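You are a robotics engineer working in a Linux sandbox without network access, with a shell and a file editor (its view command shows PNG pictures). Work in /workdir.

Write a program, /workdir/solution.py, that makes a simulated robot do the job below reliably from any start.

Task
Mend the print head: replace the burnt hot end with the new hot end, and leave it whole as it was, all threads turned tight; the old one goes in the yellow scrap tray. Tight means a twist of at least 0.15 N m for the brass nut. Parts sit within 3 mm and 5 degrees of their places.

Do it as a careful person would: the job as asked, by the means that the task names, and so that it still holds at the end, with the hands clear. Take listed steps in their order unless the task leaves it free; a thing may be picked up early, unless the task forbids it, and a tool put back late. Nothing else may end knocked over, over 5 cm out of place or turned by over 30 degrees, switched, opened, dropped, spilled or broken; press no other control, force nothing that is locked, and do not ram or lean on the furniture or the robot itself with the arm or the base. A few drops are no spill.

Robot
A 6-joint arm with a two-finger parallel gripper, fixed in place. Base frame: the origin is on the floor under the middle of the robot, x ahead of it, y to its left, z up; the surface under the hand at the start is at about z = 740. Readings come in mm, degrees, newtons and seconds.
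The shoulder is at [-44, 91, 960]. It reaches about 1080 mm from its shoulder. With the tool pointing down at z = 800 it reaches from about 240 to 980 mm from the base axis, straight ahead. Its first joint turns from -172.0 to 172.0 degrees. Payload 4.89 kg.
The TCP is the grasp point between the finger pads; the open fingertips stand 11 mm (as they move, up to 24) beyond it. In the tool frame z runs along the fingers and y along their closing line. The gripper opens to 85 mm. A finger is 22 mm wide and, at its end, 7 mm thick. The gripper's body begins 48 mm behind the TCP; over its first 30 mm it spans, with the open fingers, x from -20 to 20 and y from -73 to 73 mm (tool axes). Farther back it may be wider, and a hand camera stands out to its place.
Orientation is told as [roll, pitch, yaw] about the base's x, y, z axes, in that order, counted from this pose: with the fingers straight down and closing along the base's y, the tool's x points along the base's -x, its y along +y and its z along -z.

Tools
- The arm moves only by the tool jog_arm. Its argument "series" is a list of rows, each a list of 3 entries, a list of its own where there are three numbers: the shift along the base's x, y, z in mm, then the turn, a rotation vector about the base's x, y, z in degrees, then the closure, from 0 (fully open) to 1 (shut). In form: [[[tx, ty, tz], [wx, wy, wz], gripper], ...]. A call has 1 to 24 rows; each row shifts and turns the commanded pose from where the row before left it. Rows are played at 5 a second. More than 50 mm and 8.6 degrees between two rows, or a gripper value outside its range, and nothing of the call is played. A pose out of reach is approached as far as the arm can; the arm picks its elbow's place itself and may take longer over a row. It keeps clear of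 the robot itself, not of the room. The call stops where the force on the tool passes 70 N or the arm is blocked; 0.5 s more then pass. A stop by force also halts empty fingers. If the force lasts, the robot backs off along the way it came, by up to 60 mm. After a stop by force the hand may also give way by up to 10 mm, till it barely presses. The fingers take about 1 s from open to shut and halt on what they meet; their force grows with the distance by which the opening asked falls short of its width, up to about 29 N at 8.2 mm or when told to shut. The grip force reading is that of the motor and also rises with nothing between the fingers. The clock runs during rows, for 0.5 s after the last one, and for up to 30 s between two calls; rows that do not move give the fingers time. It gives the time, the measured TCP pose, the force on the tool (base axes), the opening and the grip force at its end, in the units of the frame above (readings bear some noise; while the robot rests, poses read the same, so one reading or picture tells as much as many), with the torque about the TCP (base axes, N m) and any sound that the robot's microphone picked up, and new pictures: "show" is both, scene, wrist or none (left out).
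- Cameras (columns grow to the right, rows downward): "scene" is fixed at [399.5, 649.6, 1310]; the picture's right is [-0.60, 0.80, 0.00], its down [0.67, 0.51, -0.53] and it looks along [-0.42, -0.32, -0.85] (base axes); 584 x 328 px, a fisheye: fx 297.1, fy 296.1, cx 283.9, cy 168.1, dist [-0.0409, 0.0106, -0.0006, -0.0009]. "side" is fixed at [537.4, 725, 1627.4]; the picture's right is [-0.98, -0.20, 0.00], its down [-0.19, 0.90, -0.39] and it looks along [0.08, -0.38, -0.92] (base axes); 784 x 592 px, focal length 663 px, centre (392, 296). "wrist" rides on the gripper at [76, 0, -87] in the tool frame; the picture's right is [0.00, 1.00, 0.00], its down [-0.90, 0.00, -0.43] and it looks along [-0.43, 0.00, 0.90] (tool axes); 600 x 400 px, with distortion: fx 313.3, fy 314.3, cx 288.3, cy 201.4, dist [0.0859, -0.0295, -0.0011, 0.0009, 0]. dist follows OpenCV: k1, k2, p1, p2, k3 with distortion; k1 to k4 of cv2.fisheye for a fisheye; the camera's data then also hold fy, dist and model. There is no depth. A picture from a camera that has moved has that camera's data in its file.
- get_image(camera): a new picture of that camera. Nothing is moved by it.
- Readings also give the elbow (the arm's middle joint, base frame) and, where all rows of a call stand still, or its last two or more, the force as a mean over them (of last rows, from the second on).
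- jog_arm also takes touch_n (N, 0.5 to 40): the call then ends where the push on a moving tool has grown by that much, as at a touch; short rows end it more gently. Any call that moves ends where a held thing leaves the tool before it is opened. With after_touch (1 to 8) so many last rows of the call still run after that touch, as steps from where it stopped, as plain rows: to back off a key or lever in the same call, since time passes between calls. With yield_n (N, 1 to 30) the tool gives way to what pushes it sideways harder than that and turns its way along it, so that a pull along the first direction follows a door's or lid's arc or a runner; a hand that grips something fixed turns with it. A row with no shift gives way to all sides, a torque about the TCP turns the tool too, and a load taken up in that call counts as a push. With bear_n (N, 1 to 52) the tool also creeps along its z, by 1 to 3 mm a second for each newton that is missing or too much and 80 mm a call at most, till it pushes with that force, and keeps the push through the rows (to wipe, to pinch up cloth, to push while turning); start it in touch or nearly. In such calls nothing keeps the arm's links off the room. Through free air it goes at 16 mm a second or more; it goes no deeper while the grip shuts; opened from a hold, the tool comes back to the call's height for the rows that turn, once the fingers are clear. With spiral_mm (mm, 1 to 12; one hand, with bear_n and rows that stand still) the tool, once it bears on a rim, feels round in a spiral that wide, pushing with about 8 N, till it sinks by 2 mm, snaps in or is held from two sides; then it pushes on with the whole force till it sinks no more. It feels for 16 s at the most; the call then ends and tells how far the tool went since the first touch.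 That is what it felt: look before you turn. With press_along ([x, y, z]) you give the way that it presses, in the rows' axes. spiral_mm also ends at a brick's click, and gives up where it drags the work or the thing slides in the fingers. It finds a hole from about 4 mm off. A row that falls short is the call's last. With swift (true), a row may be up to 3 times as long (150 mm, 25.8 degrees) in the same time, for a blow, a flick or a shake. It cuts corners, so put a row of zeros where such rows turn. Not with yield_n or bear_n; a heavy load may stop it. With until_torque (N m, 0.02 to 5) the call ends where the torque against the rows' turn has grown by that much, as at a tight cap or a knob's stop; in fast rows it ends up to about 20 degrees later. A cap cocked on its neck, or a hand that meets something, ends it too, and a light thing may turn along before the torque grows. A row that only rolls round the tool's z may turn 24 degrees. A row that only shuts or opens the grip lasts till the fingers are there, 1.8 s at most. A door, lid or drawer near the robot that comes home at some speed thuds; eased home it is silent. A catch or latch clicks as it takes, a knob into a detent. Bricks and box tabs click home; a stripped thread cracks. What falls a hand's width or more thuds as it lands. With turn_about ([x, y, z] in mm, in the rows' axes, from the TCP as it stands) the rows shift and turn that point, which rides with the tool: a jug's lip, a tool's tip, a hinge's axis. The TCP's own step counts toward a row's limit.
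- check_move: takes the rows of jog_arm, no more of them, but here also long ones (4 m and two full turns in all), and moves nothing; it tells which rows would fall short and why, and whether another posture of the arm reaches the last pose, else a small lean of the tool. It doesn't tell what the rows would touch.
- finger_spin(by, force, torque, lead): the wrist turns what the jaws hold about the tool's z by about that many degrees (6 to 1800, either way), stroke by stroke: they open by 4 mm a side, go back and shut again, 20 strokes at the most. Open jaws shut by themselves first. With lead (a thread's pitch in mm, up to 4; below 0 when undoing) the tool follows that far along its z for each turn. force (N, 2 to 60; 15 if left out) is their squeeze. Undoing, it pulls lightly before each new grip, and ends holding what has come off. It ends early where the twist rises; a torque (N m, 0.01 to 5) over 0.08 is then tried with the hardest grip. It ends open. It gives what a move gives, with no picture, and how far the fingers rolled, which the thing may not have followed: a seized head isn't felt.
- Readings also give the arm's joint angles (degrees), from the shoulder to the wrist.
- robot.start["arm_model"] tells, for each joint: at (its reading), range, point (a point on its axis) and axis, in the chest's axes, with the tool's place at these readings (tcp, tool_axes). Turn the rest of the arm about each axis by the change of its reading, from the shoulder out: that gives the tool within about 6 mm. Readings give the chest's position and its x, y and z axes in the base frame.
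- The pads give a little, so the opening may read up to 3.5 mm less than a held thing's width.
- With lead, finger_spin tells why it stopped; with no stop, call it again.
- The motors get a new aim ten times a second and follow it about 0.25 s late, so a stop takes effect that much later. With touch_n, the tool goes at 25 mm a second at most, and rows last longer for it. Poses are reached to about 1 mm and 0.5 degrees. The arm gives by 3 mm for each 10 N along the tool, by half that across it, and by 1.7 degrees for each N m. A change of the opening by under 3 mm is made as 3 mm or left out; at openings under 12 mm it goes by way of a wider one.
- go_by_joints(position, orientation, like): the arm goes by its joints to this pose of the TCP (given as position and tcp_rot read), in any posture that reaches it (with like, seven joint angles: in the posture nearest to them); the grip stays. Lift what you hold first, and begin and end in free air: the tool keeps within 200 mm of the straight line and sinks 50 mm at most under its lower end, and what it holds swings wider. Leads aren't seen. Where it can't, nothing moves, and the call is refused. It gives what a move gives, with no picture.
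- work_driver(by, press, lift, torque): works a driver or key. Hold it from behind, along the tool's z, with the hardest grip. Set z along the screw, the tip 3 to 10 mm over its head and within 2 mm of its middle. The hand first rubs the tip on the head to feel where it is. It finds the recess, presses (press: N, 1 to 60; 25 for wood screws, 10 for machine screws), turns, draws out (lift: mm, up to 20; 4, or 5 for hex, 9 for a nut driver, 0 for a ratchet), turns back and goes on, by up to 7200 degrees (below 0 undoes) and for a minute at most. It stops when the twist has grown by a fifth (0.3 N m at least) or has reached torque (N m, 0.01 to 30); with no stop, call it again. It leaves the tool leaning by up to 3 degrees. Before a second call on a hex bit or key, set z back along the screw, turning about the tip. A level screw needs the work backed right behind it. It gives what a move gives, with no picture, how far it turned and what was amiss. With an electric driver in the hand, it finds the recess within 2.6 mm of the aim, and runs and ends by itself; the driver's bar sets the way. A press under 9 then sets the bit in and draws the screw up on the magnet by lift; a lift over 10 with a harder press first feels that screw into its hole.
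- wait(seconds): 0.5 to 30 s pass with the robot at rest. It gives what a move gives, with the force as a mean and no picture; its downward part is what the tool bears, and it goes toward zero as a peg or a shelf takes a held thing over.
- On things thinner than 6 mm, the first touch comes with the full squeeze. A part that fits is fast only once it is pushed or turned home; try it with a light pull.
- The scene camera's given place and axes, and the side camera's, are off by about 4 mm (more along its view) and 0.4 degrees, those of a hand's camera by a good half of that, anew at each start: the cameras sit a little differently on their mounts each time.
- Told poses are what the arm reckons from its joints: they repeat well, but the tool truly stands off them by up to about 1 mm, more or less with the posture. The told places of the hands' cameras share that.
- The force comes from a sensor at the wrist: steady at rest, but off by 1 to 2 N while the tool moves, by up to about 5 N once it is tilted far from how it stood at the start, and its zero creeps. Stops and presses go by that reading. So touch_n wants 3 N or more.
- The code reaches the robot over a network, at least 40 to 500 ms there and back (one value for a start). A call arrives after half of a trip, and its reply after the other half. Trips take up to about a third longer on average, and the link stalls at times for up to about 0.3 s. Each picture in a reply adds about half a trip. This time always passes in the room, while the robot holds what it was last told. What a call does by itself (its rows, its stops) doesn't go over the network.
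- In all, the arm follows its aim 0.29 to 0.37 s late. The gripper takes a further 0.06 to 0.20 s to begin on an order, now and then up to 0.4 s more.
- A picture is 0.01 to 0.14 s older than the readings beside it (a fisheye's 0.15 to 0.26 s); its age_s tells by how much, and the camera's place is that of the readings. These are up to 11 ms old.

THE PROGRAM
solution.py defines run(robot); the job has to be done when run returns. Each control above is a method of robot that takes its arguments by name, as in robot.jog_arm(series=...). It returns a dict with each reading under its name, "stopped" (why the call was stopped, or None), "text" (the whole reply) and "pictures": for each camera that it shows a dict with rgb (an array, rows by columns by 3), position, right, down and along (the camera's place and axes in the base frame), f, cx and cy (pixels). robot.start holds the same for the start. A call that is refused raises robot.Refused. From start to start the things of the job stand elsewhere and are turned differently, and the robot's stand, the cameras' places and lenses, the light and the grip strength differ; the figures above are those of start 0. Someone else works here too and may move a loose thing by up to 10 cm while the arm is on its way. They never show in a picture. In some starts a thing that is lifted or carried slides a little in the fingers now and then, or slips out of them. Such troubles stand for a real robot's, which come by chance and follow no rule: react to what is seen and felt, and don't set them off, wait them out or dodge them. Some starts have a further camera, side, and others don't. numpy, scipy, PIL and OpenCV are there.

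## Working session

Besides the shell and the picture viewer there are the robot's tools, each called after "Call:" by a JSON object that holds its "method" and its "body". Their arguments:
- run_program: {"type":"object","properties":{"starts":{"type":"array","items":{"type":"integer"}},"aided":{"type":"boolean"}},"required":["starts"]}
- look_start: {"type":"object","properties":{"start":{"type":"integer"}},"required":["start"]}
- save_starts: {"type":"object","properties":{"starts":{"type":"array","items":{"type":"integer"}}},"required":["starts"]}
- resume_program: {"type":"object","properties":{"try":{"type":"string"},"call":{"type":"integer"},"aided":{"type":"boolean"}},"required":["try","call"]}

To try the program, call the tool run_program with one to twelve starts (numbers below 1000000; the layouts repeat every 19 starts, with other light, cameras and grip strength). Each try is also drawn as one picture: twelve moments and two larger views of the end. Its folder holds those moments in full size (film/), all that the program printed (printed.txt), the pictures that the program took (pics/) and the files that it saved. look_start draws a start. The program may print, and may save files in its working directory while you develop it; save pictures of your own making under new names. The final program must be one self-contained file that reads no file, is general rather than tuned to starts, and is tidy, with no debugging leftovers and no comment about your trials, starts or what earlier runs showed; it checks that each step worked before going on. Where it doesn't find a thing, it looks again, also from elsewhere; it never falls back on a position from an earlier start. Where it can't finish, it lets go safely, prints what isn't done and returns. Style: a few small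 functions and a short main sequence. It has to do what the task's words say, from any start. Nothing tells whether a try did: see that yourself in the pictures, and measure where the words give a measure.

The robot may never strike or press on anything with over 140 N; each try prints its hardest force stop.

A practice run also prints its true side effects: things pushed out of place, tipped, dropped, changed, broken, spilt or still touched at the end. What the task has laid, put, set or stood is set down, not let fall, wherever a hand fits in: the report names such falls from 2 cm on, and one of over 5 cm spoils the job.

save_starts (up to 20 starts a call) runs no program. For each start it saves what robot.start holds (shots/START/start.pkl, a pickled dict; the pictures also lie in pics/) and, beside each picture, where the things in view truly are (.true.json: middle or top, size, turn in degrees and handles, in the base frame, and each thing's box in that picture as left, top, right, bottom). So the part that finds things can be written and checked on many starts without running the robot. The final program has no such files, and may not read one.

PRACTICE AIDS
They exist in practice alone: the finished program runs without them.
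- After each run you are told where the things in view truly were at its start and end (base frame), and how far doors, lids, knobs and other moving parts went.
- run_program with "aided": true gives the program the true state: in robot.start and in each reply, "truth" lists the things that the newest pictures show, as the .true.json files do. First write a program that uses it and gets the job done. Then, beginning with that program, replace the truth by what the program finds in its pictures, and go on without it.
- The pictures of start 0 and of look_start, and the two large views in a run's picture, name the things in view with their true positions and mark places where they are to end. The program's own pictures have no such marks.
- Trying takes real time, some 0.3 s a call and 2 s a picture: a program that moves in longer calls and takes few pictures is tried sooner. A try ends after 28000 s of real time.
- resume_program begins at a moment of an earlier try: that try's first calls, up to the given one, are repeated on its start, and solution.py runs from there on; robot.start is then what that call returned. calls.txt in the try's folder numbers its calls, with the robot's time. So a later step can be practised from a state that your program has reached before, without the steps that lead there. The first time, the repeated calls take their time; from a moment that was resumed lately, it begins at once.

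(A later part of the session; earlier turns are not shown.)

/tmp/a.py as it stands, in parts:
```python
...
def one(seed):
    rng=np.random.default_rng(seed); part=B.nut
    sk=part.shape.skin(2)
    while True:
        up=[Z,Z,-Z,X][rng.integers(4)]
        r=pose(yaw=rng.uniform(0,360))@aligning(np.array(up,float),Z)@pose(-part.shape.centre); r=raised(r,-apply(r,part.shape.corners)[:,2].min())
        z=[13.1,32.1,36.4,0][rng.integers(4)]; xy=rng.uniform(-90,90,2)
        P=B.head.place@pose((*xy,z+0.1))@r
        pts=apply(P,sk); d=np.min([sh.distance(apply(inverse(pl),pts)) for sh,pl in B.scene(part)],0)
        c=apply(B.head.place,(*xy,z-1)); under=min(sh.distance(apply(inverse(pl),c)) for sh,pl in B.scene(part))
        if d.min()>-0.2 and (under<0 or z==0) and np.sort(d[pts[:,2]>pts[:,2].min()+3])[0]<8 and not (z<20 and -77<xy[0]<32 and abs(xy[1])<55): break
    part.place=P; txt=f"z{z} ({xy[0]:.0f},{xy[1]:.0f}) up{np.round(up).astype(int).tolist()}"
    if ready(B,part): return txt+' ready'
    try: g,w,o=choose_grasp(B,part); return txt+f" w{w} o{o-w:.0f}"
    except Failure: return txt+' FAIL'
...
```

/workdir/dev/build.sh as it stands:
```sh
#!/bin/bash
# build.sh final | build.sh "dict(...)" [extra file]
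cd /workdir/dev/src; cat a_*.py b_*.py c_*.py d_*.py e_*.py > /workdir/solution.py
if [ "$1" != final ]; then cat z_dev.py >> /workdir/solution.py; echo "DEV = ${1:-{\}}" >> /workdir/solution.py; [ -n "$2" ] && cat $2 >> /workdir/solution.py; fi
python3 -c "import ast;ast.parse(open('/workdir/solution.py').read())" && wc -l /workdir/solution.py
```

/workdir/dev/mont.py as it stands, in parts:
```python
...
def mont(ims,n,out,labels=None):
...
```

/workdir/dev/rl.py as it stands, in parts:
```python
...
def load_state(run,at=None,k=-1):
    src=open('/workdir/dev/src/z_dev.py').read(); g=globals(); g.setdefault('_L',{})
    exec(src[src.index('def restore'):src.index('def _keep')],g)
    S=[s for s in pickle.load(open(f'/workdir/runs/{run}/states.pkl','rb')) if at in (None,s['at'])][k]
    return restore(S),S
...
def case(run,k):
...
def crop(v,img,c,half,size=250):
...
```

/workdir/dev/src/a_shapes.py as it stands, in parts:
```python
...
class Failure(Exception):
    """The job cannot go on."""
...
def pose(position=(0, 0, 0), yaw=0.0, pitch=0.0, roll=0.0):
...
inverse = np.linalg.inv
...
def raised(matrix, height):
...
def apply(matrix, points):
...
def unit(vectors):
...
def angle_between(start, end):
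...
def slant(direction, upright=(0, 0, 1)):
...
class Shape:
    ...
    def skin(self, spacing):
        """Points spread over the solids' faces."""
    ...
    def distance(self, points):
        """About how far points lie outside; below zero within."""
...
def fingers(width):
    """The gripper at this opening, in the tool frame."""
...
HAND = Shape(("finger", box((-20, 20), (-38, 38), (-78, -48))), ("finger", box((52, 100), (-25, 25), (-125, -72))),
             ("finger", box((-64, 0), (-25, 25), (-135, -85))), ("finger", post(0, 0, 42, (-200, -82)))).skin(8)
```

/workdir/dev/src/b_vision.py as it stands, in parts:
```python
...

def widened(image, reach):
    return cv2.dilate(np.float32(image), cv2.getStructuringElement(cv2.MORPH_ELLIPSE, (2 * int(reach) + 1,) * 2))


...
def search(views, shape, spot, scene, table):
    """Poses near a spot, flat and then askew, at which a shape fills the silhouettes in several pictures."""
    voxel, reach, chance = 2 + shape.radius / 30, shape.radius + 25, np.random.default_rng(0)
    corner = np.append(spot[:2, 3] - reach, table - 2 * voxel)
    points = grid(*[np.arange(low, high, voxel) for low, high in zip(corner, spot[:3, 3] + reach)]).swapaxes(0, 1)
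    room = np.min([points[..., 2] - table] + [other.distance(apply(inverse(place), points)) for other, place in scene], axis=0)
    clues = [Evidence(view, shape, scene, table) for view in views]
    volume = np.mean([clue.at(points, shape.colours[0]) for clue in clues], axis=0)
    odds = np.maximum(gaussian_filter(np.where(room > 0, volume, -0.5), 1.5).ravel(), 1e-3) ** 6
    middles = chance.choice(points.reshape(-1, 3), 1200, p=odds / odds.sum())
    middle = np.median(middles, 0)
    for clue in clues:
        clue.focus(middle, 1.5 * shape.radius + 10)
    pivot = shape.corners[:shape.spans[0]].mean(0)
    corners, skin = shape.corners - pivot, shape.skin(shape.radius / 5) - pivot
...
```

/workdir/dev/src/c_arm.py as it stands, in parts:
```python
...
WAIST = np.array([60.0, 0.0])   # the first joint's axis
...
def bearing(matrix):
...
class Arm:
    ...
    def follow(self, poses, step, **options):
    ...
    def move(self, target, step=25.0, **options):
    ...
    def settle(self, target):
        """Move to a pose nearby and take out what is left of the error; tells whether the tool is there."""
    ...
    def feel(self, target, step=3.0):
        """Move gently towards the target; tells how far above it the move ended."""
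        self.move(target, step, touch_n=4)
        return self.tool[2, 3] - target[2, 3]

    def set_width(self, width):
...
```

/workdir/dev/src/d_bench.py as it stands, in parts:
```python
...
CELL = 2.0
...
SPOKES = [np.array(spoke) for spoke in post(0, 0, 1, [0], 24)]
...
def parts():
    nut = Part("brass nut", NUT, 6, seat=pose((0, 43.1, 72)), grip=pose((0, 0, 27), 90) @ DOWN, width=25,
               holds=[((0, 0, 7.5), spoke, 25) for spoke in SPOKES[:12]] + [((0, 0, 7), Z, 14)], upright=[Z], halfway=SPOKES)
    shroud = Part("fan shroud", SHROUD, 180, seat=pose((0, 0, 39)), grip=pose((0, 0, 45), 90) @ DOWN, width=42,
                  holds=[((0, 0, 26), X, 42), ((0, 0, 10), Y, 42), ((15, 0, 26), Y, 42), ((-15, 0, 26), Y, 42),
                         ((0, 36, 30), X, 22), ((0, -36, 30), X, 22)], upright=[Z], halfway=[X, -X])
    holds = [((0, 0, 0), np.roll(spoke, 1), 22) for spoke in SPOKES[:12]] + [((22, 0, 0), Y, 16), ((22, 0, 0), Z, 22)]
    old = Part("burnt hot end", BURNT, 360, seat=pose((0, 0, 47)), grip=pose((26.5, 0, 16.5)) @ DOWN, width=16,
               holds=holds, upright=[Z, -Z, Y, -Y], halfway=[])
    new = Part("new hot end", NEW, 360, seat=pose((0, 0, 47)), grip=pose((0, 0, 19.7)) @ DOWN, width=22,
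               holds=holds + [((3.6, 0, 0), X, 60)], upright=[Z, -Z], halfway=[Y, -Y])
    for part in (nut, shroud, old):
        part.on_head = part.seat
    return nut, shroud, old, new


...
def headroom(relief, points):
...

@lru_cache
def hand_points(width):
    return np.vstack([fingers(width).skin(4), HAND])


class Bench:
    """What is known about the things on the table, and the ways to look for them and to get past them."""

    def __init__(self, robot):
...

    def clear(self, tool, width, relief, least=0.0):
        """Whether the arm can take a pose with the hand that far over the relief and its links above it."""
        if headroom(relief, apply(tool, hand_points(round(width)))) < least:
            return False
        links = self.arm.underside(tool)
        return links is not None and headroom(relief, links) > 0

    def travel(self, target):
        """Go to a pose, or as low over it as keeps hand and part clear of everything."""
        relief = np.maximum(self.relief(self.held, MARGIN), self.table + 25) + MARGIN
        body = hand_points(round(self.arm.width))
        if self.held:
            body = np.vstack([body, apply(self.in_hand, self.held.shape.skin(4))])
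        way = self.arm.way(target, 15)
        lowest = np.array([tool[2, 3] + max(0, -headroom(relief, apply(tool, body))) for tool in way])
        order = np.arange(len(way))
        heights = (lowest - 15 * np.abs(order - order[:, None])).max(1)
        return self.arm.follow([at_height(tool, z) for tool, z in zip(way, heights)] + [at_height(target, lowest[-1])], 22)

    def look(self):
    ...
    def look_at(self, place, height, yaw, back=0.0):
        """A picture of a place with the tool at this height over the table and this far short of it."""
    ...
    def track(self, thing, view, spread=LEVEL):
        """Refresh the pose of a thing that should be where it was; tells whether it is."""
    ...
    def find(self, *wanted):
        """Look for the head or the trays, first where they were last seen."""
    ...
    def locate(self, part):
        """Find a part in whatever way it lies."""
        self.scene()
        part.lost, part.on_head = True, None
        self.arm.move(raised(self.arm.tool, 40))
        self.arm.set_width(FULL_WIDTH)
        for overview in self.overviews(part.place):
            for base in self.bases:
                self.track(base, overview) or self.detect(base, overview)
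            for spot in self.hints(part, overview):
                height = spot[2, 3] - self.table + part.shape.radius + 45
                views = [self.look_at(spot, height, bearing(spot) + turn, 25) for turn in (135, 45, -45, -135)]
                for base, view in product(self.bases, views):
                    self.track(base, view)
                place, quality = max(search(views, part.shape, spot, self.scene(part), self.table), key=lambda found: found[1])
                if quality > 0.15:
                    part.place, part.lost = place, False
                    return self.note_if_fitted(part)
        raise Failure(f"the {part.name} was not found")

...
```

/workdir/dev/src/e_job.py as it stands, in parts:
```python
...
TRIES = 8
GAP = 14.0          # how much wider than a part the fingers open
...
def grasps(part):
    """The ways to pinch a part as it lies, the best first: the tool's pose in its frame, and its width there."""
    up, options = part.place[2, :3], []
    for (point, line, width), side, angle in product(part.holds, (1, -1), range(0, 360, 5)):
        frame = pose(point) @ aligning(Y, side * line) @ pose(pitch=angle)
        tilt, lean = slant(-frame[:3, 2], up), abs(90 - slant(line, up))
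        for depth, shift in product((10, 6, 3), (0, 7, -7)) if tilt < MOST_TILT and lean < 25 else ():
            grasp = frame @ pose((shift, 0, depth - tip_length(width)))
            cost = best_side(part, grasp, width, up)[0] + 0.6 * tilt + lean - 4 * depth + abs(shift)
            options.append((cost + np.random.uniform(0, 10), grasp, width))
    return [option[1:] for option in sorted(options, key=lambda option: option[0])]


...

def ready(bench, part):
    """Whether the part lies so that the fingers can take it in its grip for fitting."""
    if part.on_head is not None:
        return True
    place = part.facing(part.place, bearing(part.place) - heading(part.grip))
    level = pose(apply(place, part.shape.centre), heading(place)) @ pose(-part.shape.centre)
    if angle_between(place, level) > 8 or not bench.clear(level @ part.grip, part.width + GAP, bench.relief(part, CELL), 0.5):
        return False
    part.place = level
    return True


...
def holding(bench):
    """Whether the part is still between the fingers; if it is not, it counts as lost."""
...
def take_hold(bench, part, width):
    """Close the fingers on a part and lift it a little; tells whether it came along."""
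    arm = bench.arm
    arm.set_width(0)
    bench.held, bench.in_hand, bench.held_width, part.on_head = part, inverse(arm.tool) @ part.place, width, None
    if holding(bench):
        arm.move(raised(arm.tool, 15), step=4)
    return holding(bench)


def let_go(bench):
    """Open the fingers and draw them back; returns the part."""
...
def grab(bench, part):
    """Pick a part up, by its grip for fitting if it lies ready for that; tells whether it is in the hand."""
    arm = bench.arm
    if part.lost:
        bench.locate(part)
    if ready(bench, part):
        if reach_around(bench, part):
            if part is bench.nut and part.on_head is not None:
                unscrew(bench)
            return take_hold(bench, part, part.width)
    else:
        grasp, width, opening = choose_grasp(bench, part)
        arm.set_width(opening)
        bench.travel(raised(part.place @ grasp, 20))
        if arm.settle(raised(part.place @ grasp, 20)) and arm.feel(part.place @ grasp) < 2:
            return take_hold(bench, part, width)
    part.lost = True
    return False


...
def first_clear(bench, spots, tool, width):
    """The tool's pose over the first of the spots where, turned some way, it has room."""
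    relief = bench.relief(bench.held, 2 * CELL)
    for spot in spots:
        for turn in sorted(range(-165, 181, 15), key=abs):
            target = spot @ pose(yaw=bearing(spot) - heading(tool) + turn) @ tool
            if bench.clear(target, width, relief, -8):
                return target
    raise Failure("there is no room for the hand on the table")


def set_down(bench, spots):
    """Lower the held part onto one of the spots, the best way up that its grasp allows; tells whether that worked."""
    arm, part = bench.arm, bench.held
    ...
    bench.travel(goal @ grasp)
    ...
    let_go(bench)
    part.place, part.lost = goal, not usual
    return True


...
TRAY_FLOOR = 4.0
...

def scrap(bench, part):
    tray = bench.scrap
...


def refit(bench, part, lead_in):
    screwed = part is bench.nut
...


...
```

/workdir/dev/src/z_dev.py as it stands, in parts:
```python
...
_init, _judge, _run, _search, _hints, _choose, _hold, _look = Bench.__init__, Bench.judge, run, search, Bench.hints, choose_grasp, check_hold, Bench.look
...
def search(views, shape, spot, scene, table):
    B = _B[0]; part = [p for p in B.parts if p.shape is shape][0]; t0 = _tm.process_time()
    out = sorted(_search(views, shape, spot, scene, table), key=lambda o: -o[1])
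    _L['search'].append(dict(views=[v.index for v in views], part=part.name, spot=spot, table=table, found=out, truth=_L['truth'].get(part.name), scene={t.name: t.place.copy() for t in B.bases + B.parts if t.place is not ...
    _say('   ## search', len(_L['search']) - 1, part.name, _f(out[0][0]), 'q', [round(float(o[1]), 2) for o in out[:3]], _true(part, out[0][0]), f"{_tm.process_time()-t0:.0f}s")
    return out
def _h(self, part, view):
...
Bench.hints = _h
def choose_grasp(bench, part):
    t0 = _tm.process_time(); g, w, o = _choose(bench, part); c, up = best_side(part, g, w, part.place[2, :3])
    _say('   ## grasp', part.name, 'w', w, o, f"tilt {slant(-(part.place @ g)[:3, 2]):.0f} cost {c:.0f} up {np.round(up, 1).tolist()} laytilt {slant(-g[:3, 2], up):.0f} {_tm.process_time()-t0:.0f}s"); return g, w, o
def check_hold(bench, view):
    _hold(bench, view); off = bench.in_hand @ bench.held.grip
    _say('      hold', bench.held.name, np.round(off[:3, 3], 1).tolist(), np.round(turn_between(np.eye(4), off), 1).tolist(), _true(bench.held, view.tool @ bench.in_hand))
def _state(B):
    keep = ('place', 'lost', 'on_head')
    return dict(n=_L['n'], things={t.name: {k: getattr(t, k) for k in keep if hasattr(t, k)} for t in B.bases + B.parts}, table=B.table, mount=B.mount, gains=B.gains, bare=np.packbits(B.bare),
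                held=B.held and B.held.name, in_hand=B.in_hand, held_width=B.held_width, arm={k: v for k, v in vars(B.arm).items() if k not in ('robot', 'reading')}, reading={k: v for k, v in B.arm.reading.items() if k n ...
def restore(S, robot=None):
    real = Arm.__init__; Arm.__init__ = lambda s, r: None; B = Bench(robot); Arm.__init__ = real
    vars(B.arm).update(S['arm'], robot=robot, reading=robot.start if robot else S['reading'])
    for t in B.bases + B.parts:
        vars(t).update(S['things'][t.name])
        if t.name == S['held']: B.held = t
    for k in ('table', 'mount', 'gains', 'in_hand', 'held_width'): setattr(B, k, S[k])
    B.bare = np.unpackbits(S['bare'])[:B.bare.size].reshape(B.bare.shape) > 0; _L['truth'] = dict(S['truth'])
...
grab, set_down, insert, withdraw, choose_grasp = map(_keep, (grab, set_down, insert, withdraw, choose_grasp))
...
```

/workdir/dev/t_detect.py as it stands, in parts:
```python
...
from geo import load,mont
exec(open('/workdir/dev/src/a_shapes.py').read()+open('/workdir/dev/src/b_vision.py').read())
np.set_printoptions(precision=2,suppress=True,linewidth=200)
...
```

```bash
cd /workdir/runs; for r in 009_start5 009_start8 012_start8 014_start8 015_start8; do echo == $r; ls $r | tr '\n' ' '; echo; grep -n -B3 -A1 "left the tool" $r/dev.txt $r/printed.txt 2>/dev/null | cut -c1-210 | sed 's/^[^ ]*txt.//' | head -14; done
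```

```text
== 009_start5
calls.txt dev.txt film film.png pics printed.txt solution.py views.pkl 
79-50 pick.take_hold.set_width t289 [628.8, 564.6, 826.0] [-0.3, 0.2, 171.6] F [-0.5, -0.6, 0.5] w 42.1  
80-51 pick.take_hold.move t291 [628.5, 564.7, 846.1] [-0.3, 0.2, 171.6] F [-0.3, -0.7, -0.1] w 42.1  
81-52 pick.take_hold.move t292 [628.4, 564.2, 877.5] [-0.3, 0.2, 171.6] F [-0.4, -0.7, 0.2] w 42.1  
82:53 park.set_down.travel.move t294 [691.4, 527.1, 877.1] [-0.3, -0.2, 152.1] F [-0.9, -0.5, 0.5] w 12.1 STOP stopped in row 4: the held thing left the tool; the commanded pose is  
83-54 park.set_down.holding.let_go.set_width t296 [691.5, 526.9, 877.1] [-0.2, -0.1, 152.1] F [-0.3, -0.1, 1.0] w 55.8  
== 009_start8
calls.txt dev.txt film film.png pics printed.txt solution.py views.pkl 
65-39 unscrew_nut.take_hold.set_width t267 [587.9, 405.2, 852.3] [0.0, 0.2, 172.6] F [0.1, 0.2, -0.6] w 24.7  
66-40 unscrew_nut.take_hold.move t269 [587.6, 405.0, 871.8] [0.0, 0.1, 172.6] F [0.0, 0.0, -0.7] w 24.7  
67-41 unscrew_nut.take_hold.move t270 [587.7, 405.0, 871.7] [0.0, 0.2, 172.6] F [0.0, -0.1, -0.7] w 24.7  
68:42 park.set_down.travel.move t272 [638.3, 459.4, 873.1] [-0.1, 0.1, 120.7] F [0.3, 0.1, -0.2] w 0.0 STOP stopped in row 7: the held thing left the tool; the commanded pose is  
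69-43 park.set_down.holding.let_go.set_width t274 [638.3, 459.3, 872.9] [-0.1, 0.1, 120.8] F [0.1, -0.2, -0.4] w 38.7  
--
145-104 refit.pick.take_hold.set_width t382 [715.9, 545.0, 784.5] [-0.1, 0.0, 129.2] F [0.2, 0.2, 0.1] w 42.1  
146-105 refit.pick.take_hold.move t384 [716.1, 545.0, 804.5] [-0.1, 0.0, 129.2] F [0.3, 0.3, -0.1] w 42.1  
147-106 refit.pick.take_hold.move t386 [716.2, 545.0, 875.5] [-0.1, 0.0, 129.2] F [0.4, 0.2, -0.6] w 42.1  
148:107 refit.insert.travel.move t388 [630.7, 399.4, 874.6] [0.0, 0.3, 172.3] F [0.3, 0.1, -0.1] w 21.6 STOP stopped in row 7: the held thing left the tool; the commanded pose is  
149-108 refit.insert.holding.let_go.set_width t390 [630.8, 399.4, 874.8] [0.0, 0.3, 172.3] F [0.2, -0.1, 0.5] w 56.4  
== 012_start8
calls.txt film film.png pics printed.txt solution.py views.pkl 
== 014_start8
calls.txt film film.png printed.txt solution.py 
== 015_start8
calls.txt film film.png printed.txt solution.py 
```

```bash
cd /workdir/dev; python3 - <<'E'
def sub(p,*pairs):
    s=open(p).read()
    for a,b in zip(pairs[::2],pairs[1::2]):
        assert s.count(a)==1,(p,a,s.count(a)); s=s.replace(a,b)
    open(p,'w').write(s)
open('ed.py','w').write('''def sub(p,*pairs):
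    p='/workdir/dev/src/'+p; s=open(p).read()
    for a,b in zip(pairs[::2],pairs[1::2]):
        assert s.count(a)==1,(p,a,s.count(a)); s=s.replace(a,b)
    open(p,'w').write(s)
def block(p,a,b,new):
    p='/workdir/dev/src/'+p; s=open(p).read(); i=s.index(a); j=s.index(b,i+1) if b else len(s)
    open(p,'w').write(s[:i]+new+s[j:])
''')
exec(open('ed.py').read())
sub('b_vision.py','''    room = np.min([points[..., 2] - table] + [other.distance(apply(inverse(place), points)) for other, place in scene], axis=0)
''','''    room = clearance(points, scene, table)
''','''def widened(''','''def clearance(points, scene, table):
    """How far points lie from the table and from the things on it."""
    return np.min([points[..., 2] - table] + [shape.distance(apply(inverse(place), points)) for shape, place in scene], axis=0)


def widened(''')
sub('c_arm.py','''        """Move gently towards the target; tells how far above it the move ended."""
        self.move(target, step, touch_n=4)
        return self.tool[2, 3] - target[2, 3]
''','''        """Move gently towards the target; tells how far short of it the move ended."""
        way = unit((target - self.tool)[:3, 3])
        self.move(target, step, touch_n=4)
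        return (target - self.tool)[:3, 3] @ way
''')
sub('d_bench.py','''@lru_cache
def hand_points(width):
    return np.vstack([fingers(width).skin(4), HAND])
''','''@lru_cache
def finger_points(width):
    return fingers(round(width)).skin(4)


def hand_points(width):
    return np.vstack([finger_points(round(width)), HAND])
''','''    def clear(self, tool, width, relief, least=0.0):
        """Whether the arm can take a pose with the hand that far over the relief and its links above it."""
        if headroom(relief, apply(tool, hand_points(round(width)))) < least:
''','''    def clear(self, tool, width, relief, least=0.0):
        """Whether the arm can take a pose with the hand that far over the relief and its links above it."""
        if headroom(relief, apply(tool, hand_points(width))) < least:
''','hand_points(round(self.arm.width))','hand_points(self.arm.width)',
'''                place, quality = max(search(views, part.shape, spot, self.scene(part), self.table), key=lambda found: found[1])
                if quality > 0.15:
''','''                flat, askew = search(views, part.shape, spot, self.scene(part), self.table)
                place, quality = askew if askew[1] > 1.25 * flat[1] else flat
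                if quality > 0.11:
''','''    holds = [((0, 0, 0), np.roll(spoke, 1), 22) for spoke in SPOKES[:12]] + [((22, 0, 0), Y, 16), ((22, 0, 0), Z, 22)]
''','''    around = [np.roll(spoke, 1) for spoke in SPOKES]
    fins = [((0, 0, 0), line, 22) for line in around[:12]]
''','holds=holds, upright=[Z, -Z, Y, -Y], halfway=[])','holds=fins, upright=around, halfway=[])',
'holds=holds + [((3.6, 0, 0), X, 60)], upright','holds=fins + [((3.6, 0, 0), X, 60)], upright')
block('e_job.py','def choose_grasp','def ready','''def choose_grasp(bench, part):
    """The best grasp that has room, if need be with less to spare; with the width, the opening and a pose to start from."""
    options, scene, relief = grasps(part), bench.scene(part), bench.relief(margin=CELL)
    for (spare, margin), (grasp, width) in product(((GAP, 2), (8, 1), (5, 0)), options):
        tool = part.place @ grasp
        if (part.shape.distance(apply(grasp, finger_points(width + 3))).min() > 0
                and headroom(relief, apply(tool, HAND)) > 2
                and all(clearance(apply(tool, finger_points(opening)), scene, bench.table).min() > margin
                        for opening in (width, width + spare))
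                and bench.clear(tool, width, relief, -np.inf)):
            for back in range(20, 90, 10):
                if bench.clear(tool @ pose((0, 0, -back)), width + spare, relief, 3):
                    return grasp, width, width + spare, tool @ pose((0, 0, -back))
    raise Failure(f"the {part.name} lies where the fingers cannot get at it")


''')
sub('e_job.py','product((10, 6, 3), (0, 7, -7))','product((10, 6, 3), (0, 8, -8))',
'''    if part.on_head is not None:
        return True
''','''    if part.on_head is not None or part is bench.old:
        return part.on_head is not None
''','angle_between(place, level) > 8','angle_between(place, level) > 12',
'''    if holding(bench):
        arm.move(raised(arm.tool, 15), step=4)
    return holding(bench)
''','''    lifted = raised(arm.tool, 8)
    away = lifted @ pose((0, 0, -7 - slant(-lifted[:3, 2]) / 2))
    if holding(bench) and not arm.follow([lifted, away], 4, touch_n=7):
        let_go(bench).lost = True
    return holding(bench)
''','''        grasp, width, opening = choose_grasp(bench, part)
        arm.set_width(opening)
        bench.travel(raised(part.place @ grasp, 20))
        if arm.settle(raised(part.place @ grasp, 20)) and arm.feel(part.place @ grasp) < 2:
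''','''        grasp, width, opening, start = choose_grasp(bench, part)
        arm.set_width(opening)
        bench.travel(start)
        if arm.settle(start) and arm.feel(part.place @ grasp) < 3:
''','''    """The tool's pose over the first of the spots where, turned some way, it has room."""''',
'''    """The tool's pose over the first spot where, turned some way, it has room; a part's top never faces outwards."""''',
'''            if bench.clear(target, width, relief, -8):
''','''            outwards = bench.held and (target @ bench.in_hand)[:2, 2] @ unit(spot[:2, 3] - WAIST) > 0.3
            if not outwards and bench.clear(target, width, relief, -8):
''','''    part.place, part.lost = goal, not usual
    return True
''','''    part.place = goal
    if not (usual and bench.track(part, bench.look())):
        bench.locate(part)
    return True
''')
block('e_job.py','def scrap','def refit','''def in_tray(bench, part):
    if part.lost:
        bench.locate(part)
    return (np.abs(apply(inverse(bench.scrap.place) @ part.place, part.shape.corners)) < (65, 58, 35)).all()


def scrap(bench, part):
    tray = bench.scrap
    for _ in range(TRIES):
        if grab(bench, part):
            if not bench.track(tray, bench.look_at(tray.place, 90, bearing(tray.place), 25)):
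                bench.find(tray)
            if holding(bench):
                set_down(bench, [pose(apply(tray.place, (0, 0, TRAY_FLOOR)))])
        if in_tray(bench, part):
            return
    raise Failure(f"the {part.name} is not in the scrap tray")


''')
sub('z_dev.py',"g, w, o = _choose","g, w, o, st = _choose",'return g, w, o','return g, w, o, st',
"out = sorted(_search(views, shape, spot, scene, table), key=lambda o: -o[1])","both = list(_search(views, shape, spot, scene, table)); out = both[::-1] if both[1][1] > 1.25 * both[0][1] else both",
"{_tm.process_time()-t0:.0f}s\")\n    return out","{_tm.process_time()-t0:.0f}s\")\n    return both")
E
sed -i 's/g,w,o=choose_grasp(B,part); return txt+f" w{w} o{o-w:.0f}"/t0=time.time(); g,w,o,st=choose_grasp(B,part); return txt+f" w{w} o{o-w:.0f} t{slant(-st[:3,2]):.0f} {time.time()-t0:.0f}s"/' /tmp/a.py; cp /tmp/a.py t_plan.py; python3 -c "
import sys; sys.path.insert(0,'.')
from rl import *
print(len(finger_points(25)),len(HAND))"; time OMP_NUM_THREADS=1 timeout 570 python3 t_plan.py
```

```text
2486 1419
z0 (-3,87) up[0,0,1] w25 o14 t0 6s; z0 (-31,-86) up[0,0,-1] w25 o14 t55 5s; z0 (-88,-86) up[1,0,0] w14 o14 t30 5s; z0 (-90,-82) up[0,0,1] w25 o14 t0 7s; z0 (16,87) up[1,0,0] w25 o14 t0 1s; z0 (22,88) up[0,0,-1] w25 o14 t50 8s; z0 (37,-90) up[1,0,0] w14 o14 t0 1s; z0 (39,-86) up[0,0,1] w25 o14 t0 4s; z0 (63,87) up[0,0,-1] w25 o14 t55 5s; z0 (66,90) up[0,0,1] w25 o14 t0 4s; z0 (70,-67) up[0,0,-1] w25 o14 t0 14s; z0 (71,-20) up[1,0,0] w14 o14 t0 1s; z0 (71,-25) up[0,0,-1] w25 o14 t0 10s; z0 (71,-74) up[1,0,0] w25 o14 t0 2s; z0 (72,-4) up[0,0,-1] w25 o14 t0 12s; z0 (72,33) up[0,0,-1] w25 o14 t0 11s; z0 (72,83) up[0,0,1] w25 o14 t0 4s; z0 (73,46) up[0,0,1] w25 o14 t5 8s; z0 (74,30) up[0,0,1] w25 o14 t0 5s; z0 (9,85) up[1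,0,0] w25 o14 t16 6s; z13.1 (-22,-58) up[0,0,-1] w25 o5 t5 96s; z13.1 (-24,-65) up[0,0,1] w25 o14 t0 7s; z13.1 (-36,-66) up[0,0,-1] w25 o14 t0 15s; z13.1 (-54,69) up[0,0,-1] w25 o14 t0 11s; z13.1 (-60,57) up[0,0,1] FAIL; z13.1 (-62,-66) up[0,0,-1] w25 o14 t5 15s; z13.1 (-70,64) up[0,0,-1] w25 o14 t0 12s; z13.1 (-77,-67) up[0,0,1] w25 o14 t0 1s; z13.1 (-78,-48) up[0,0,1] w25 o14 t0 9s; z13.1 (10,-69) up[0,0,-1] w25 o14 t0 14s; z13.1 (25,55) up[0,0,-1] w25 o8 t0 47s; z13.1 (26,56) up[0,0,1] w25 o14 t0 11s; z13.1 (27,67) up[0,0,1] w25 o14 t5 6s; z13.1 (28,72) up[0,0,1] w25 o14 t0 4s; z13.1 (3,60) up[0,0,1] w25 o8 t15 53s; z13.1 (31,57) up[0,0,1] w25 o14 t0 8s; z13.1 (32,68) up[1,0,0] w25 o14 t56 1s; z13.1 (42,-44) up[0,0,-1] w25 o14 t0 16s; z13.1 (44,44) up[0,0,-1] w25 o14 t0 12s; z13.1 (47,-7) up[0,0,1] w25 o14 t0 8s; z13.1 (47,15) up[0,0,-1] w25 o14 t0 11s; z13.1 (47,51) up[0,0,1] w25 o14 t0 6s; z13.1 (48,-21) up[1,0,0] w14 o14 t0 1s; z13.1 (48,4) up[0,0,1] w25 o14 t0 5s; z13.1 (5,55) up[0,0,1] FAIL; z13.1 (50,-59) up[0,0,-1] w25 o14 t0 15s; z13.1 (52,-47) up[0,0,1] w25 o14 t0 4s; z13.1 (52,21) up[0,0,-1] w25 o14 t0 12s; z13.1 (54,-59) up[0,0,-1] w25 o14 t0 14s; z13.1 (54,15) up[1,0,0] w14 o14 t0 1s; z13.1 (55,-71) up[1,0,0] w14 o14 t0 3s; z32.1 (-74,28) up[1,0,0] w14 o5 t0 33s; z36.4 (-19,-40) up[0,0,1] w25 o8 t10 67s; z36.4 (-28,-29) up[1,0,0] FAIL; z36.4 (16,-33) up[0,0,-1] FAIL; z36.4 (19,-50) up[1,0,0] w25 o14 t0 2s; z36.4 (22,44) up[0,0,1] w25 o14 t0 8s; z36.4 (25,-41) up[1,0,0] w25 o14 t0 5s; z36.4 (27,-30) up[1,0,0] FAIL; z36.4 (29,29) up[1,0,0] w14 o8 t10 20s
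real	9m29.207s
user	18m44.815s
sys	0m0.750s
```

```bash
cd /workdir/dev; python3 - <<'E'
exec(open('ed.py').read())
sub('e_job.py','''        if (part.shape.distance(apply(grasp, finger_points(width + 3))).min() > 0
                and headroom(relief, apply(tool, HAND)) > 2
                and all(clearance(apply(tool, finger_points(opening)), scene, bench.table).min() > margin
                        for opening in (width, width + spare))
''','''        if (headroom(relief, apply(tool, HAND)) > 2
                and all(clearance(apply(tool, finger_points(opening)[::every]), scene, bench.table).min() > margin
                        for every in (20, 1) for opening in (width + spare, width))
                and part.shape.distance(apply(grasp, finger_points(width + 3))).min() > 0
''')
E
./build.sh
```

```text
1381 /workdir/solution.py
```

Call:
{"method": "run_program", "body": {"starts": [5,8,32,33,34,35,36,37], "aided": true}}

```text
start 5: the program ran to its end; ended at 630 s after 156 calls; force stops 0; side effects: none; picture: runs/019_start5/film.png
truly, at the start (base frame, mm): spare print head middle [627.0, 552.0, 780.0], turned 171.0 degrees; new hot end middle [695.0, 329.0, 755.0], turned 150.0 degrees; fan shroud middle [629.0, 564.0, 795.0], turned 171.0 degrees; brass nut middle [587.0, 571.0, 819.0], turned 171.0 degrees; burnt hot end middle [630.0, 568.0, 787.0], turned 171.0 degrees; yellow scrap tray top [427.0, 607.0, 744.0], turned 131.0 degrees; leaflet middle [368.0, 282.0, 873.0], turned 136.0 degrees; spares tray middle [700.0, 336.0, 746.0], turned 150.0 degrees
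truly, at the end (base frame, mm): spare print head middle [627.0, 552.0, 780.0], turned 171.0 degrees; new hot end middle [630.0, 568.0, 787.0], turned 172.0 degrees; fan shroud middle [628.0, 564.0, 795.0], turned 171.0 degrees; brass nut middle [587.0, 571.0, 819.0], turned 173.0 degrees; burnt hot end middle [427.0, 606.0, 755.0], turned 149.0 degrees; yellow scrap tray top [427.0, 607.0, 744.0], turned 131.0 degrees; yellow scrap tray middle [427.0, 607.0, 752.0], turned 131.0 degrees; spares tray middle [700.0, 336.0, 746.0], turned 150.0 degrees; leaflet middle [368.0, 282.0, 873.0], turned 136.0 degrees
t 630 cpu 17 pics 38 spiral new

start 8: the program ran to its end; ended at 666 s after 147 calls; force stops 0; side effects: none; picture: runs/019_start8/film.png
truly, at the start (base frame, mm): spare print head middle [630.0, 387.0, 780.0], turned 172.0 degrees; new hot end middle [825.0, 308.0, 755.0], turned 157.0 degrees; fan shroud middle [631.0, 399.0, 795.0], turned 172.0 degrees; brass nut middle [589.0, 405.0, 819.0], turned 172.0 degrees; burnt hot end middle [632.0, 403.0, 787.0], turned 172.0 degrees; yellow scrap tray top [534.0, 560.0, 744.0], turned 124.0 degrees; leaflet middle [478.0, 237.0, 873.0], turned 135.0 degrees; yellow scrap tray middle [534.0, 560.0, 752.0], turned 124.0 degrees
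truly, at the end (base frame, mm): spare print head middle [630.0, 387.0, 780.0], turned 172.0 degrees; new hot end middle [632.0, 403.0, 787.0], turned 172.0 degrees; fan shroud middle [632.0, 400.0, 795.0], turned 173.0 degrees; brass nut middle [589.0, 405.0, 819.0], turned 60.0 degrees; burnt hot end middle [535.0, 560.0, 755.0], turned 140.0 degrees; yellow scrap tray top [534.0, 560.0, 744.0], turned 124.0 degrees; leaflet middle [478.0, 237.0, 873.0], turned 135.0 degrees; yellow scrap tray middle [534.0, 560.0, 752.0], turned 124.0 degrees; spares tray middle [828.0, 315.0, 746.0], turned 157.0 degrees
t 666 cpu 13 pics 35

start 32: the program ran to its end; ended at 663 s after 153 calls; force stops 0; side effects: none; picture: runs/019_start32/film.png
truly, at the start (base frame, mm): spare print head middle [532.0, 368.0, 780.0], turned 105.0 degrees; new hot end middle [699.0, 271.0, 755.0], turned 143.0 degrees; fan shroud middle [543.0, 371.0, 795.0], turned 105.0 degrees; brass nut middle [532.0, 412.0, 819.0], turned 105.0 degrees; burnt hot end middle [547.0, 372.0, 787.0], turned 105.0 degrees; yellow scrap tray top [446.0, 558.0, 744.0], turned 120.0 degrees; leaflet middle [376.0, 172.0, 873.0], turned 137.0 degrees; yellow scrap tray middle [446.0, 558.0, 752.0], turned 120.0 degrees; yellow t-shirt middle [231.0, 729.0, 771.0], its own corners (two of the hem, then the upper outer ends) [[188.0, 725.0, 742.0], [236.0, 758.0, 741.0], [269.0, 812.0, 741.0], [223.0, 669.0, 741.0]], the middle of its top edge [282.0, 757.0, 762.0], 20% lying open
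truly, at the end (base frame, mm): spare print head middle [532.0, 368.0, 780.0], turned 105.0 degrees; new hot end middle [547.0, 372.0, 787.0], turned 106.0 degrees; fan shroud middle [544.0, 371.0, 795.0], turned 105.0 degrees; brass nut middle [532.0, 412.0, 819.0], turned -97.0 degrees; burnt hot end middle [447.0, 558.0, 755.0], turned 145.0 degrees; yellow scrap tray top [446.0, 558.0, 744.0], turned 120.0 degrees; yellow scrap tray middle [446.0, 558.0, 752.0], turned 120.0 degrees; spares tray middle [703.0, 278.0, 746.0], turned 143.0 degrees; leaflet middle [376.0, 172.0, 873.0], turned 137.0 degrees
t 663 cpu 16 pics 37

start 33: the program ran to its end; ended at 609 s after 135 calls; force stops 0; side effects: none; picture: runs/019_start33/film.png
truly, at the start (base frame, mm): spare print head middle [560.0, 420.0, 780.0], turned 118.0 degrees; new hot end middle [740.0, 286.0, 755.0], turned 153.0 degrees; fan shroud middle [571.0, 426.0, 795.0], turned 118.0 degrees; brass nut middle [551.0, 464.0, 819.0], turned 118.0 degrees; burnt hot end middle [574.0, 428.0, 787.0], turned 118.0 degrees; yellow scrap tray top [448.0, 563.0, 744.0], turned 153.0 degrees; leaflet middle [396.0, 255.0, 873.0], turned 136.0 degrees; yellow scrap tray middle [448.0, 563.0, 752.0], turned 153.0 degrees
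truly, at the end (base frame, mm): spare print head middle [560.0, 420.0, 780.0], turned 118.0 degrees; new hot end middle [574.0, 428.0, 787.0], turned 118.0 degrees; fan shroud middle [571.0, 426.0, 795.0], turned 118.0 degrees; brass nut middle [551.0, 464.0, 819.0], turned -74.0 degrees; burnt hot end middle [448.0, 562.0, 755.0], turned 145.0 degrees; yellow scrap tray top [448.0, 563.0, 744.0], turned 153.0 degrees; yellow scrap tray middle [448.0, 563.0, 752.0], turned 153.0 degrees; leaflet middle [396.0, 255.0, 873.0], turned 136.0 degrees; spares tray middle [744.0, 294.0, 746.0], turned 153.0 degrees
t 609 cpu 9 pics 31 spiral new

start 34: the program ran to its end; ended at 632 s after 155 calls; force stops 0; side effects: none; picture: runs/019_start34/film.png
truly, at the start (base frame, mm): spare print head middle [605.0, 565.0, 780.0], turned 129.0 degrees; new hot end middle [771.0, 439.0, 755.0], turned 157.0 degrees; fan shroud middle [614.0, 573.0, 795.0], turned 129.0 degrees; brass nut middle [587.0, 606.0, 819.0], turned 129.0 degrees; burnt hot end middle [617.0, 575.0, 787.0], turned 129.0 degrees; yellow scrap tray top [479.0, 693.0, 744.0], turned 139.0 degrees; leaflet middle [401.0, 411.0, 873.0], turned 130.0 degrees; spares tray middle [774.0, 447.0, 746.0], turned 157.0 degrees; yellow scrap tray middle [479.0, 693.0, 752.0], turned 139.0 degrees
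truly, at the end (base frame, mm): spare print head middle [604.0, 565.0, 780.0], turned 129.0 degrees; new hot end middle [617.0, 575.0, 787.0], turned 129.0 degrees; fan shroud middle [613.0, 573.0, 795.0], turned 129.0 degrees; brass nut middle [587.0, 606.0, 819.0], turned -78.0 degrees; burnt hot end middle [480.0, 694.0, 755.0], turned 149.0 degrees; yellow scrap tray top [479.0, 693.0, 744.0], turned 139.0 degrees; yellow scrap tray middle [479.0, 693.0, 752.0], turned 139.0 degrees; leaflet middle [401.0, 411.0, 873.0], turned 130.0 degrees; spares tray middle [774.0, 447.0, 746.0], turned 157.0 degrees
t 632 cpu 9 pics 32 spiral new

start 35: the program ran to its end; ended at 599 s after 137 calls; force stops 0; side effects: none; picture: runs/019_start35/film.png
truly, at the start (base frame, mm): spare print head middle [509.0, 469.0, 780.0], turned 147.0 degrees; new hot end middle [666.0, 380.0, 755.0], turned 135.0 degrees; fan shroud middle [516.0, 479.0, 795.0], turned 147.0 degrees; brass nut middle [480.0, 502.0, 819.0], turned 147.0 degrees; burnt hot end middle [518.0, 482.0, 787.0], turned 147.0 degrees; yellow scrap tray top [400.0, 633.0, 744.0], turned 152.0 degrees; leaflet middle [332.0, 324.0, 873.0], turned 133.0 degrees; yellow scrap tray middle [400.0, 633.0, 752.0], turned 152.0 degrees
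truly, at the end (base frame, mm): spare print head middle [509.0, 469.0, 780.0], turned 147.0 degrees; new hot end middle [518.0, 482.0, 787.0], turned 148.0 degrees; fan shroud middle [516.0, 479.0, 795.0], turned 148.0 degrees; brass nut middle [480.0, 502.0, 819.0], turned -29.0 degrees; burnt hot end middle [401.0, 633.0, 755.0], turned 152.0 degrees; yellow scrap tray top [400.0, 633.0, 744.0], turned 152.0 degrees; leaflet middle [332.0, 324.0, 873.0], turned 133.0 degrees; yellow scrap tray middle [400.0, 633.0, 752.0], turned 152.0 degrees; spares tray middle [671.0, 385.0, 746.0], turned 135.0 degrees
t 599 cpu 8 pics 31 spiral new

start 36: the program ran to its end; ended at 626 s after 151 calls; force stops 0; side effects: none; picture: runs/019_start36/film.png
truly, at the start (base frame, mm): spare print head middle [610.0, 428.0, 780.0], turned 149.0 degrees; new hot end middle [782.0, 332.0, 755.0], turned 141.0 degrees; fan shroud middle [616.0, 438.0, 795.0], turned 149.0 degrees; brass nut middle [579.0, 460.0, 819.0], turned 149.0 degrees; burnt hot end middle [618.0, 442.0, 787.0], turned 149.0 degrees; yellow scrap tray top [489.0, 603.0, 744.0], turned 145.0 degrees; leaflet middle [461.0, 269.0, 873.0], turned 141.0 degrees; yellow scrap tray middle [489.0, 603.0, 752.0], turned 145.0 degrees
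truly, at the end (base frame, mm): spare print head middle [610.0, 428.0, 780.0], turned 149.0 degrees; new hot end middle [618.0, 442.0, 787.0], turned 150.0 degrees; fan shroud middle [616.0, 439.0, 795.0], turned 149.0 degrees; brass nut middle [579.0, 460.0, 819.0], turned -51.0 degrees; burnt hot end middle [488.0, 602.0, 755.0], turned 144.0 degrees; yellow scrap tray top [489.0, 603.0, 744.0], turned 145.0 degrees; leaflet middle [461.0, 269.0, 873.0], turned 141.0 degrees; yellow scrap tray middle [489.0, 603.0, 752.0], turned 145.0 degrees; spares tray middle [787.0, 338.0, 746.0], turned 141.0 degrees
t 626 cpu 18 pics 37

start 37: the program ran to its end; ended at 1023 s after 323 calls; force stops 0; side effects: none; picture: runs/019_start37/film.png
truly, at the start (base frame, mm): spare print head middle [607.0, 509.0, 780.0], turned 160.0 degrees; new hot end middle [650.0, 290.0, 755.0], turned 144.0 degrees; fan shroud middle [611.0, 520.0, 795.0], turned 160.0 degrees; brass nut middle [571.0, 535.0, 819.0], turned 160.0 degrees; burnt hot end middle [613.0, 524.0, 787.0], turned 160.0 degrees; yellow scrap tray top [401.0, 574.0, 744.0], turned 140.0 degrees; spares tray middle [655.0, 297.0, 746.0], turned 144.0 degrees; leaflet middle [363.0, 237.0, 873.0], turned 133.0 degrees
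truly, at the end (base frame, mm): spare print head middle [607.0, 509.0, 780.0], turned 161.0 degrees; new hot end middle [612.0, 524.0, 787.0], turned 160.0 degrees; fan shroud middle [611.0, 520.0, 795.0], turned -19.0 degrees; brass nut middle [571.0, 535.0, 819.0], turned -46.0 degrees; burnt hot end middle [401.0, 574.0, 755.0], turned 149.0 degrees; yellow scrap tray top [401.0, 574.0, 744.0], turned 140.0 degrees; yellow scrap tray middle [401.0, 574.0, 752.0], turned 140.0 degrees; spares tray middle [655.0, 297.0, 746.0], turned 144.0 degrees; leaflet middle [363.0, 237.0, 873.0], turned 133.0 degrees
t 1023 cpu 57 pics 70 slip@43 spiral new slip@133 slip@207
```

```bash
cd /workdir; dev/ev 019_start37; for r in 5 8 32 33 34 35 36 37; do echo "-- $r"; grep -A40 "refit.insert PIC\|refit.insert.look PIC\|insert.*PIC" runs/019_start$r/dev.txt | grep -m1 -B0 "hold new" | cut -c1-140; grep "refit.insert.feel\|refit.insert t" runs/019_start$r/dev.txt | head -2 | cut -c1-110;  done
```

```text
== 019_start37
SLIP nut
search 0 nut (740.7,465.8,739.9|144 t0) q [0.59,0.59] true yaw -239 t0 err [-0.3,0.8,-0.1] 5s
SLIP shroud
search 1 shroud (451.9,738.8,772.9|118 t180) q [0.52,0.52] true yaw -34 t0 err [-63.1,53.8,0.4] 3s
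grasp shroud w 42 56.0 tilt 35 cost 228 up [1,0,0] laytilt 55 0s
search 2 shroud (543.2,677.2,760.9|-50 t90) q [0.36,0.36] true yaw -230 t90 err [-0.5,-0.2,-0.1] 2s
grasp shroud w 42 56.0 tilt 0 cost 200 up [1,0,0] laytilt 0 3s
search 3 shroud (518.9,692.8,760.9|160 t90) q [0.37,0.37] true yaw -20 t90 err [-0.6,0.2,-0.1] 4s
grasp shroud w 42 56.0 tilt 35 cost 57 up [0,0,1] laytilt 55 3s
SLIP shroud
search 4 shroud (579.4,664.1,772.9|157 t180) q [0.48,0.48] true yaw -20 t90 err [44.4,-22.9,-4.6] 4s
grasp shroud w 42 56.0 tilt 45 cost 222 up [-1,0,0] laytilt 45 1s
search 5 shroud (548.5,678.8,760.9|145 t90) q [0.36,0.36] true yaw -35 t90 err [0.1,0.3,-0.1] 2s
grasp shroud w 42 56.0 tilt 35 cost 27 up [0,0,1] laytilt 55 0s
search 6 shroud (536.4,689,739.9|-20 t0) q [0.41,0.41] true yaw -200 t0 err [-0.6,0,0.4] 3s
-- 5
      hold new hot end [1.0, 0.5, -1.1] [0.4, 0.1, -0.1] true yaw 81 t0 err [0.3, -0.4, 2.5]
103 refit.insert.feel t398 [629.8, 564.9, 815.2] [0.4, -0.5, 81.3] F [0.5, -0.3, 0.6] w 21.8 STOP stopped in r
104 refit.insert t402 [629.8, 564.6, 810.2] [0.0, -0.5, 81.3] F [-0.3, -0.6, 0.8] w 21.8 STOP stopped in row 2
-- 8
      hold new hot end [1.0, -1.0, -0.5] [-0.4, 0.2, 0.4] true yaw 82 t0 err [0.2, -0.9, 0.2]
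98 refit.insert.feel t417 [630.7, 399.6, 808.1] [-0.3, -0.2, 82.3] F [0.8, 0.5, 1.0] w 22.1 STOP stopped in ro
116 refit.insert.feel t451 [630.7, 399.6, 823.3] [0.6, -0.3, 172.5] F [0.5, 0.0, 1.1] w 42.1 STOP stopped in r
-- 32
      hold new hot end [1.2, 0.1, -0.5] [-0.0, -0.4, 0.2] true yaw 15 t0 err [0.4, 0.5, 0.9]
90 refit.insert.feel t400 [545.0, 371.6, 809.4] [-0.2, 0.2, 15.8] F [0.4, -0.2, 0.0] w 22.1 STOP stopped in ro
122 refit.insert.feel t471 [543.0, 371.9, 824.0] [-0.7, -0.3, 105.3] F [-0.3, 0.5, -0.3] w 42.2 STOP stopped i
-- 33
      hold new hot end [-0.5, -1.2, -1.3] [-0.6, 0.3, 0.6] true yaw 28 t4 err [0.0, -1.1, 0.7]
86 refit.insert.feel t374 [570.2, 425.8, 813.7] [-0.6, -0.3, 28.1] F [0.3, 0.8, 0.9] w 22.1 STOP stopped in ro
87 refit.insert t383 [569.9, 424.9, 808.7] [-0.3, -0.3, 27.4] F [0.0, 0.4, 1.4] w 21.6 STOP stopped in row 2: 
-- 34
      hold new hot end [1.1, 0.3, -0.2] [-0.2, -0.4, -0.1] true yaw 39 t0 err [-1.7, -0.0, 1.4]
97 refit.insert.feel t390 [614.6, 573.5, 815.5] [-0.6, 0.4, 38.3] F [0.5, 0.2, 0.1] w 22.0 STOP stopped in row
98 refit.insert t394 [613.7, 572.9, 809.8] [-0.1, 0.4, 38.8] F [0.3, -0.7, 0.6] w 22.0 STOP stopped in row 2: 
-- 35
      hold new hot end [0.5, -0.7, -1.8] [0.0, 0.5, -0.0] true yaw 57 t0 err [0.2, -1.9, 2.0]
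85 refit.insert.feel t370 [516.0, 478.7, 814.4] [-0.1, -0.7, 57.4] F [-0.2, -0.2, 0.5] w 22.0 STOP stopped in 
86 refit.insert t374 [515.8, 478.2, 809.3] [0.0, -0.6, 57.4] F [0.1, -0.4, 2.2] w 22.0 STOP stopped in row 2: 
-- 36
      hold new hot end [1.1, -0.3, -0.5] [-0.3, -0.3, -0.0] true yaw 60 t0 err [-0.9, -1.6, 1.0]
105 refit.insert.feel t413 [615.7, 438.6, 809.1] [-0.2, -0.1, 59.3] F [0.0, 0.0, 0.5] w 22.0 STOP stopped in r
121 refit.insert.feel t440 [616.6, 438.5, 824.1] [-0.4, -0.5, 149.5] F [0.1, -0.3, 0.4] w 42.0 STOP stopped in
-- 37
      hold new hot end [0.6, 0.6, -1.0] [-0.3, -0.1, 0.1] true yaw 70 t0 err [-0.6, 0.0, 1.3]
118 refit.insert.feel t429 [611.7, 521.6, 813.8] [-0.3, 0.0, 70.7] F [-0.2, -0.5, -0.7] w 22.0 STOP stopped in
119 refit.insert t436 [611.2, 520.5, 808.8] [-0.3, -0.4, 70.3] F [0.0, -0.9, -0.6] w 22.0 STOP stopped in row 
```

```bash
cd /workdir/dev; cat > /tmp/a.py <<'E'
import sys; sys.path.insert(0,'/workdir/dev')
from rl import *
ims=[]
for run,k in [('018_start2',12),('018_start2',11),('018_start0',0)]:
    s=case(run,k); c=apply(list(search(s['V'],s['shape'],s['spot'],s['S'],s['table']))[1][0],s['shape'].centre)
    for v in s['V']:
        m,M=crop(v,(255*(np.clip(v.image[...,::-1]-20,0,255)/255.)**0.5).astype(np.uint8),c,62,360); ims.append(m)
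mont(ims,4,'/workdir/pics/m.png')
E
python3 /tmp/a.py
```

```text
(no output)
```

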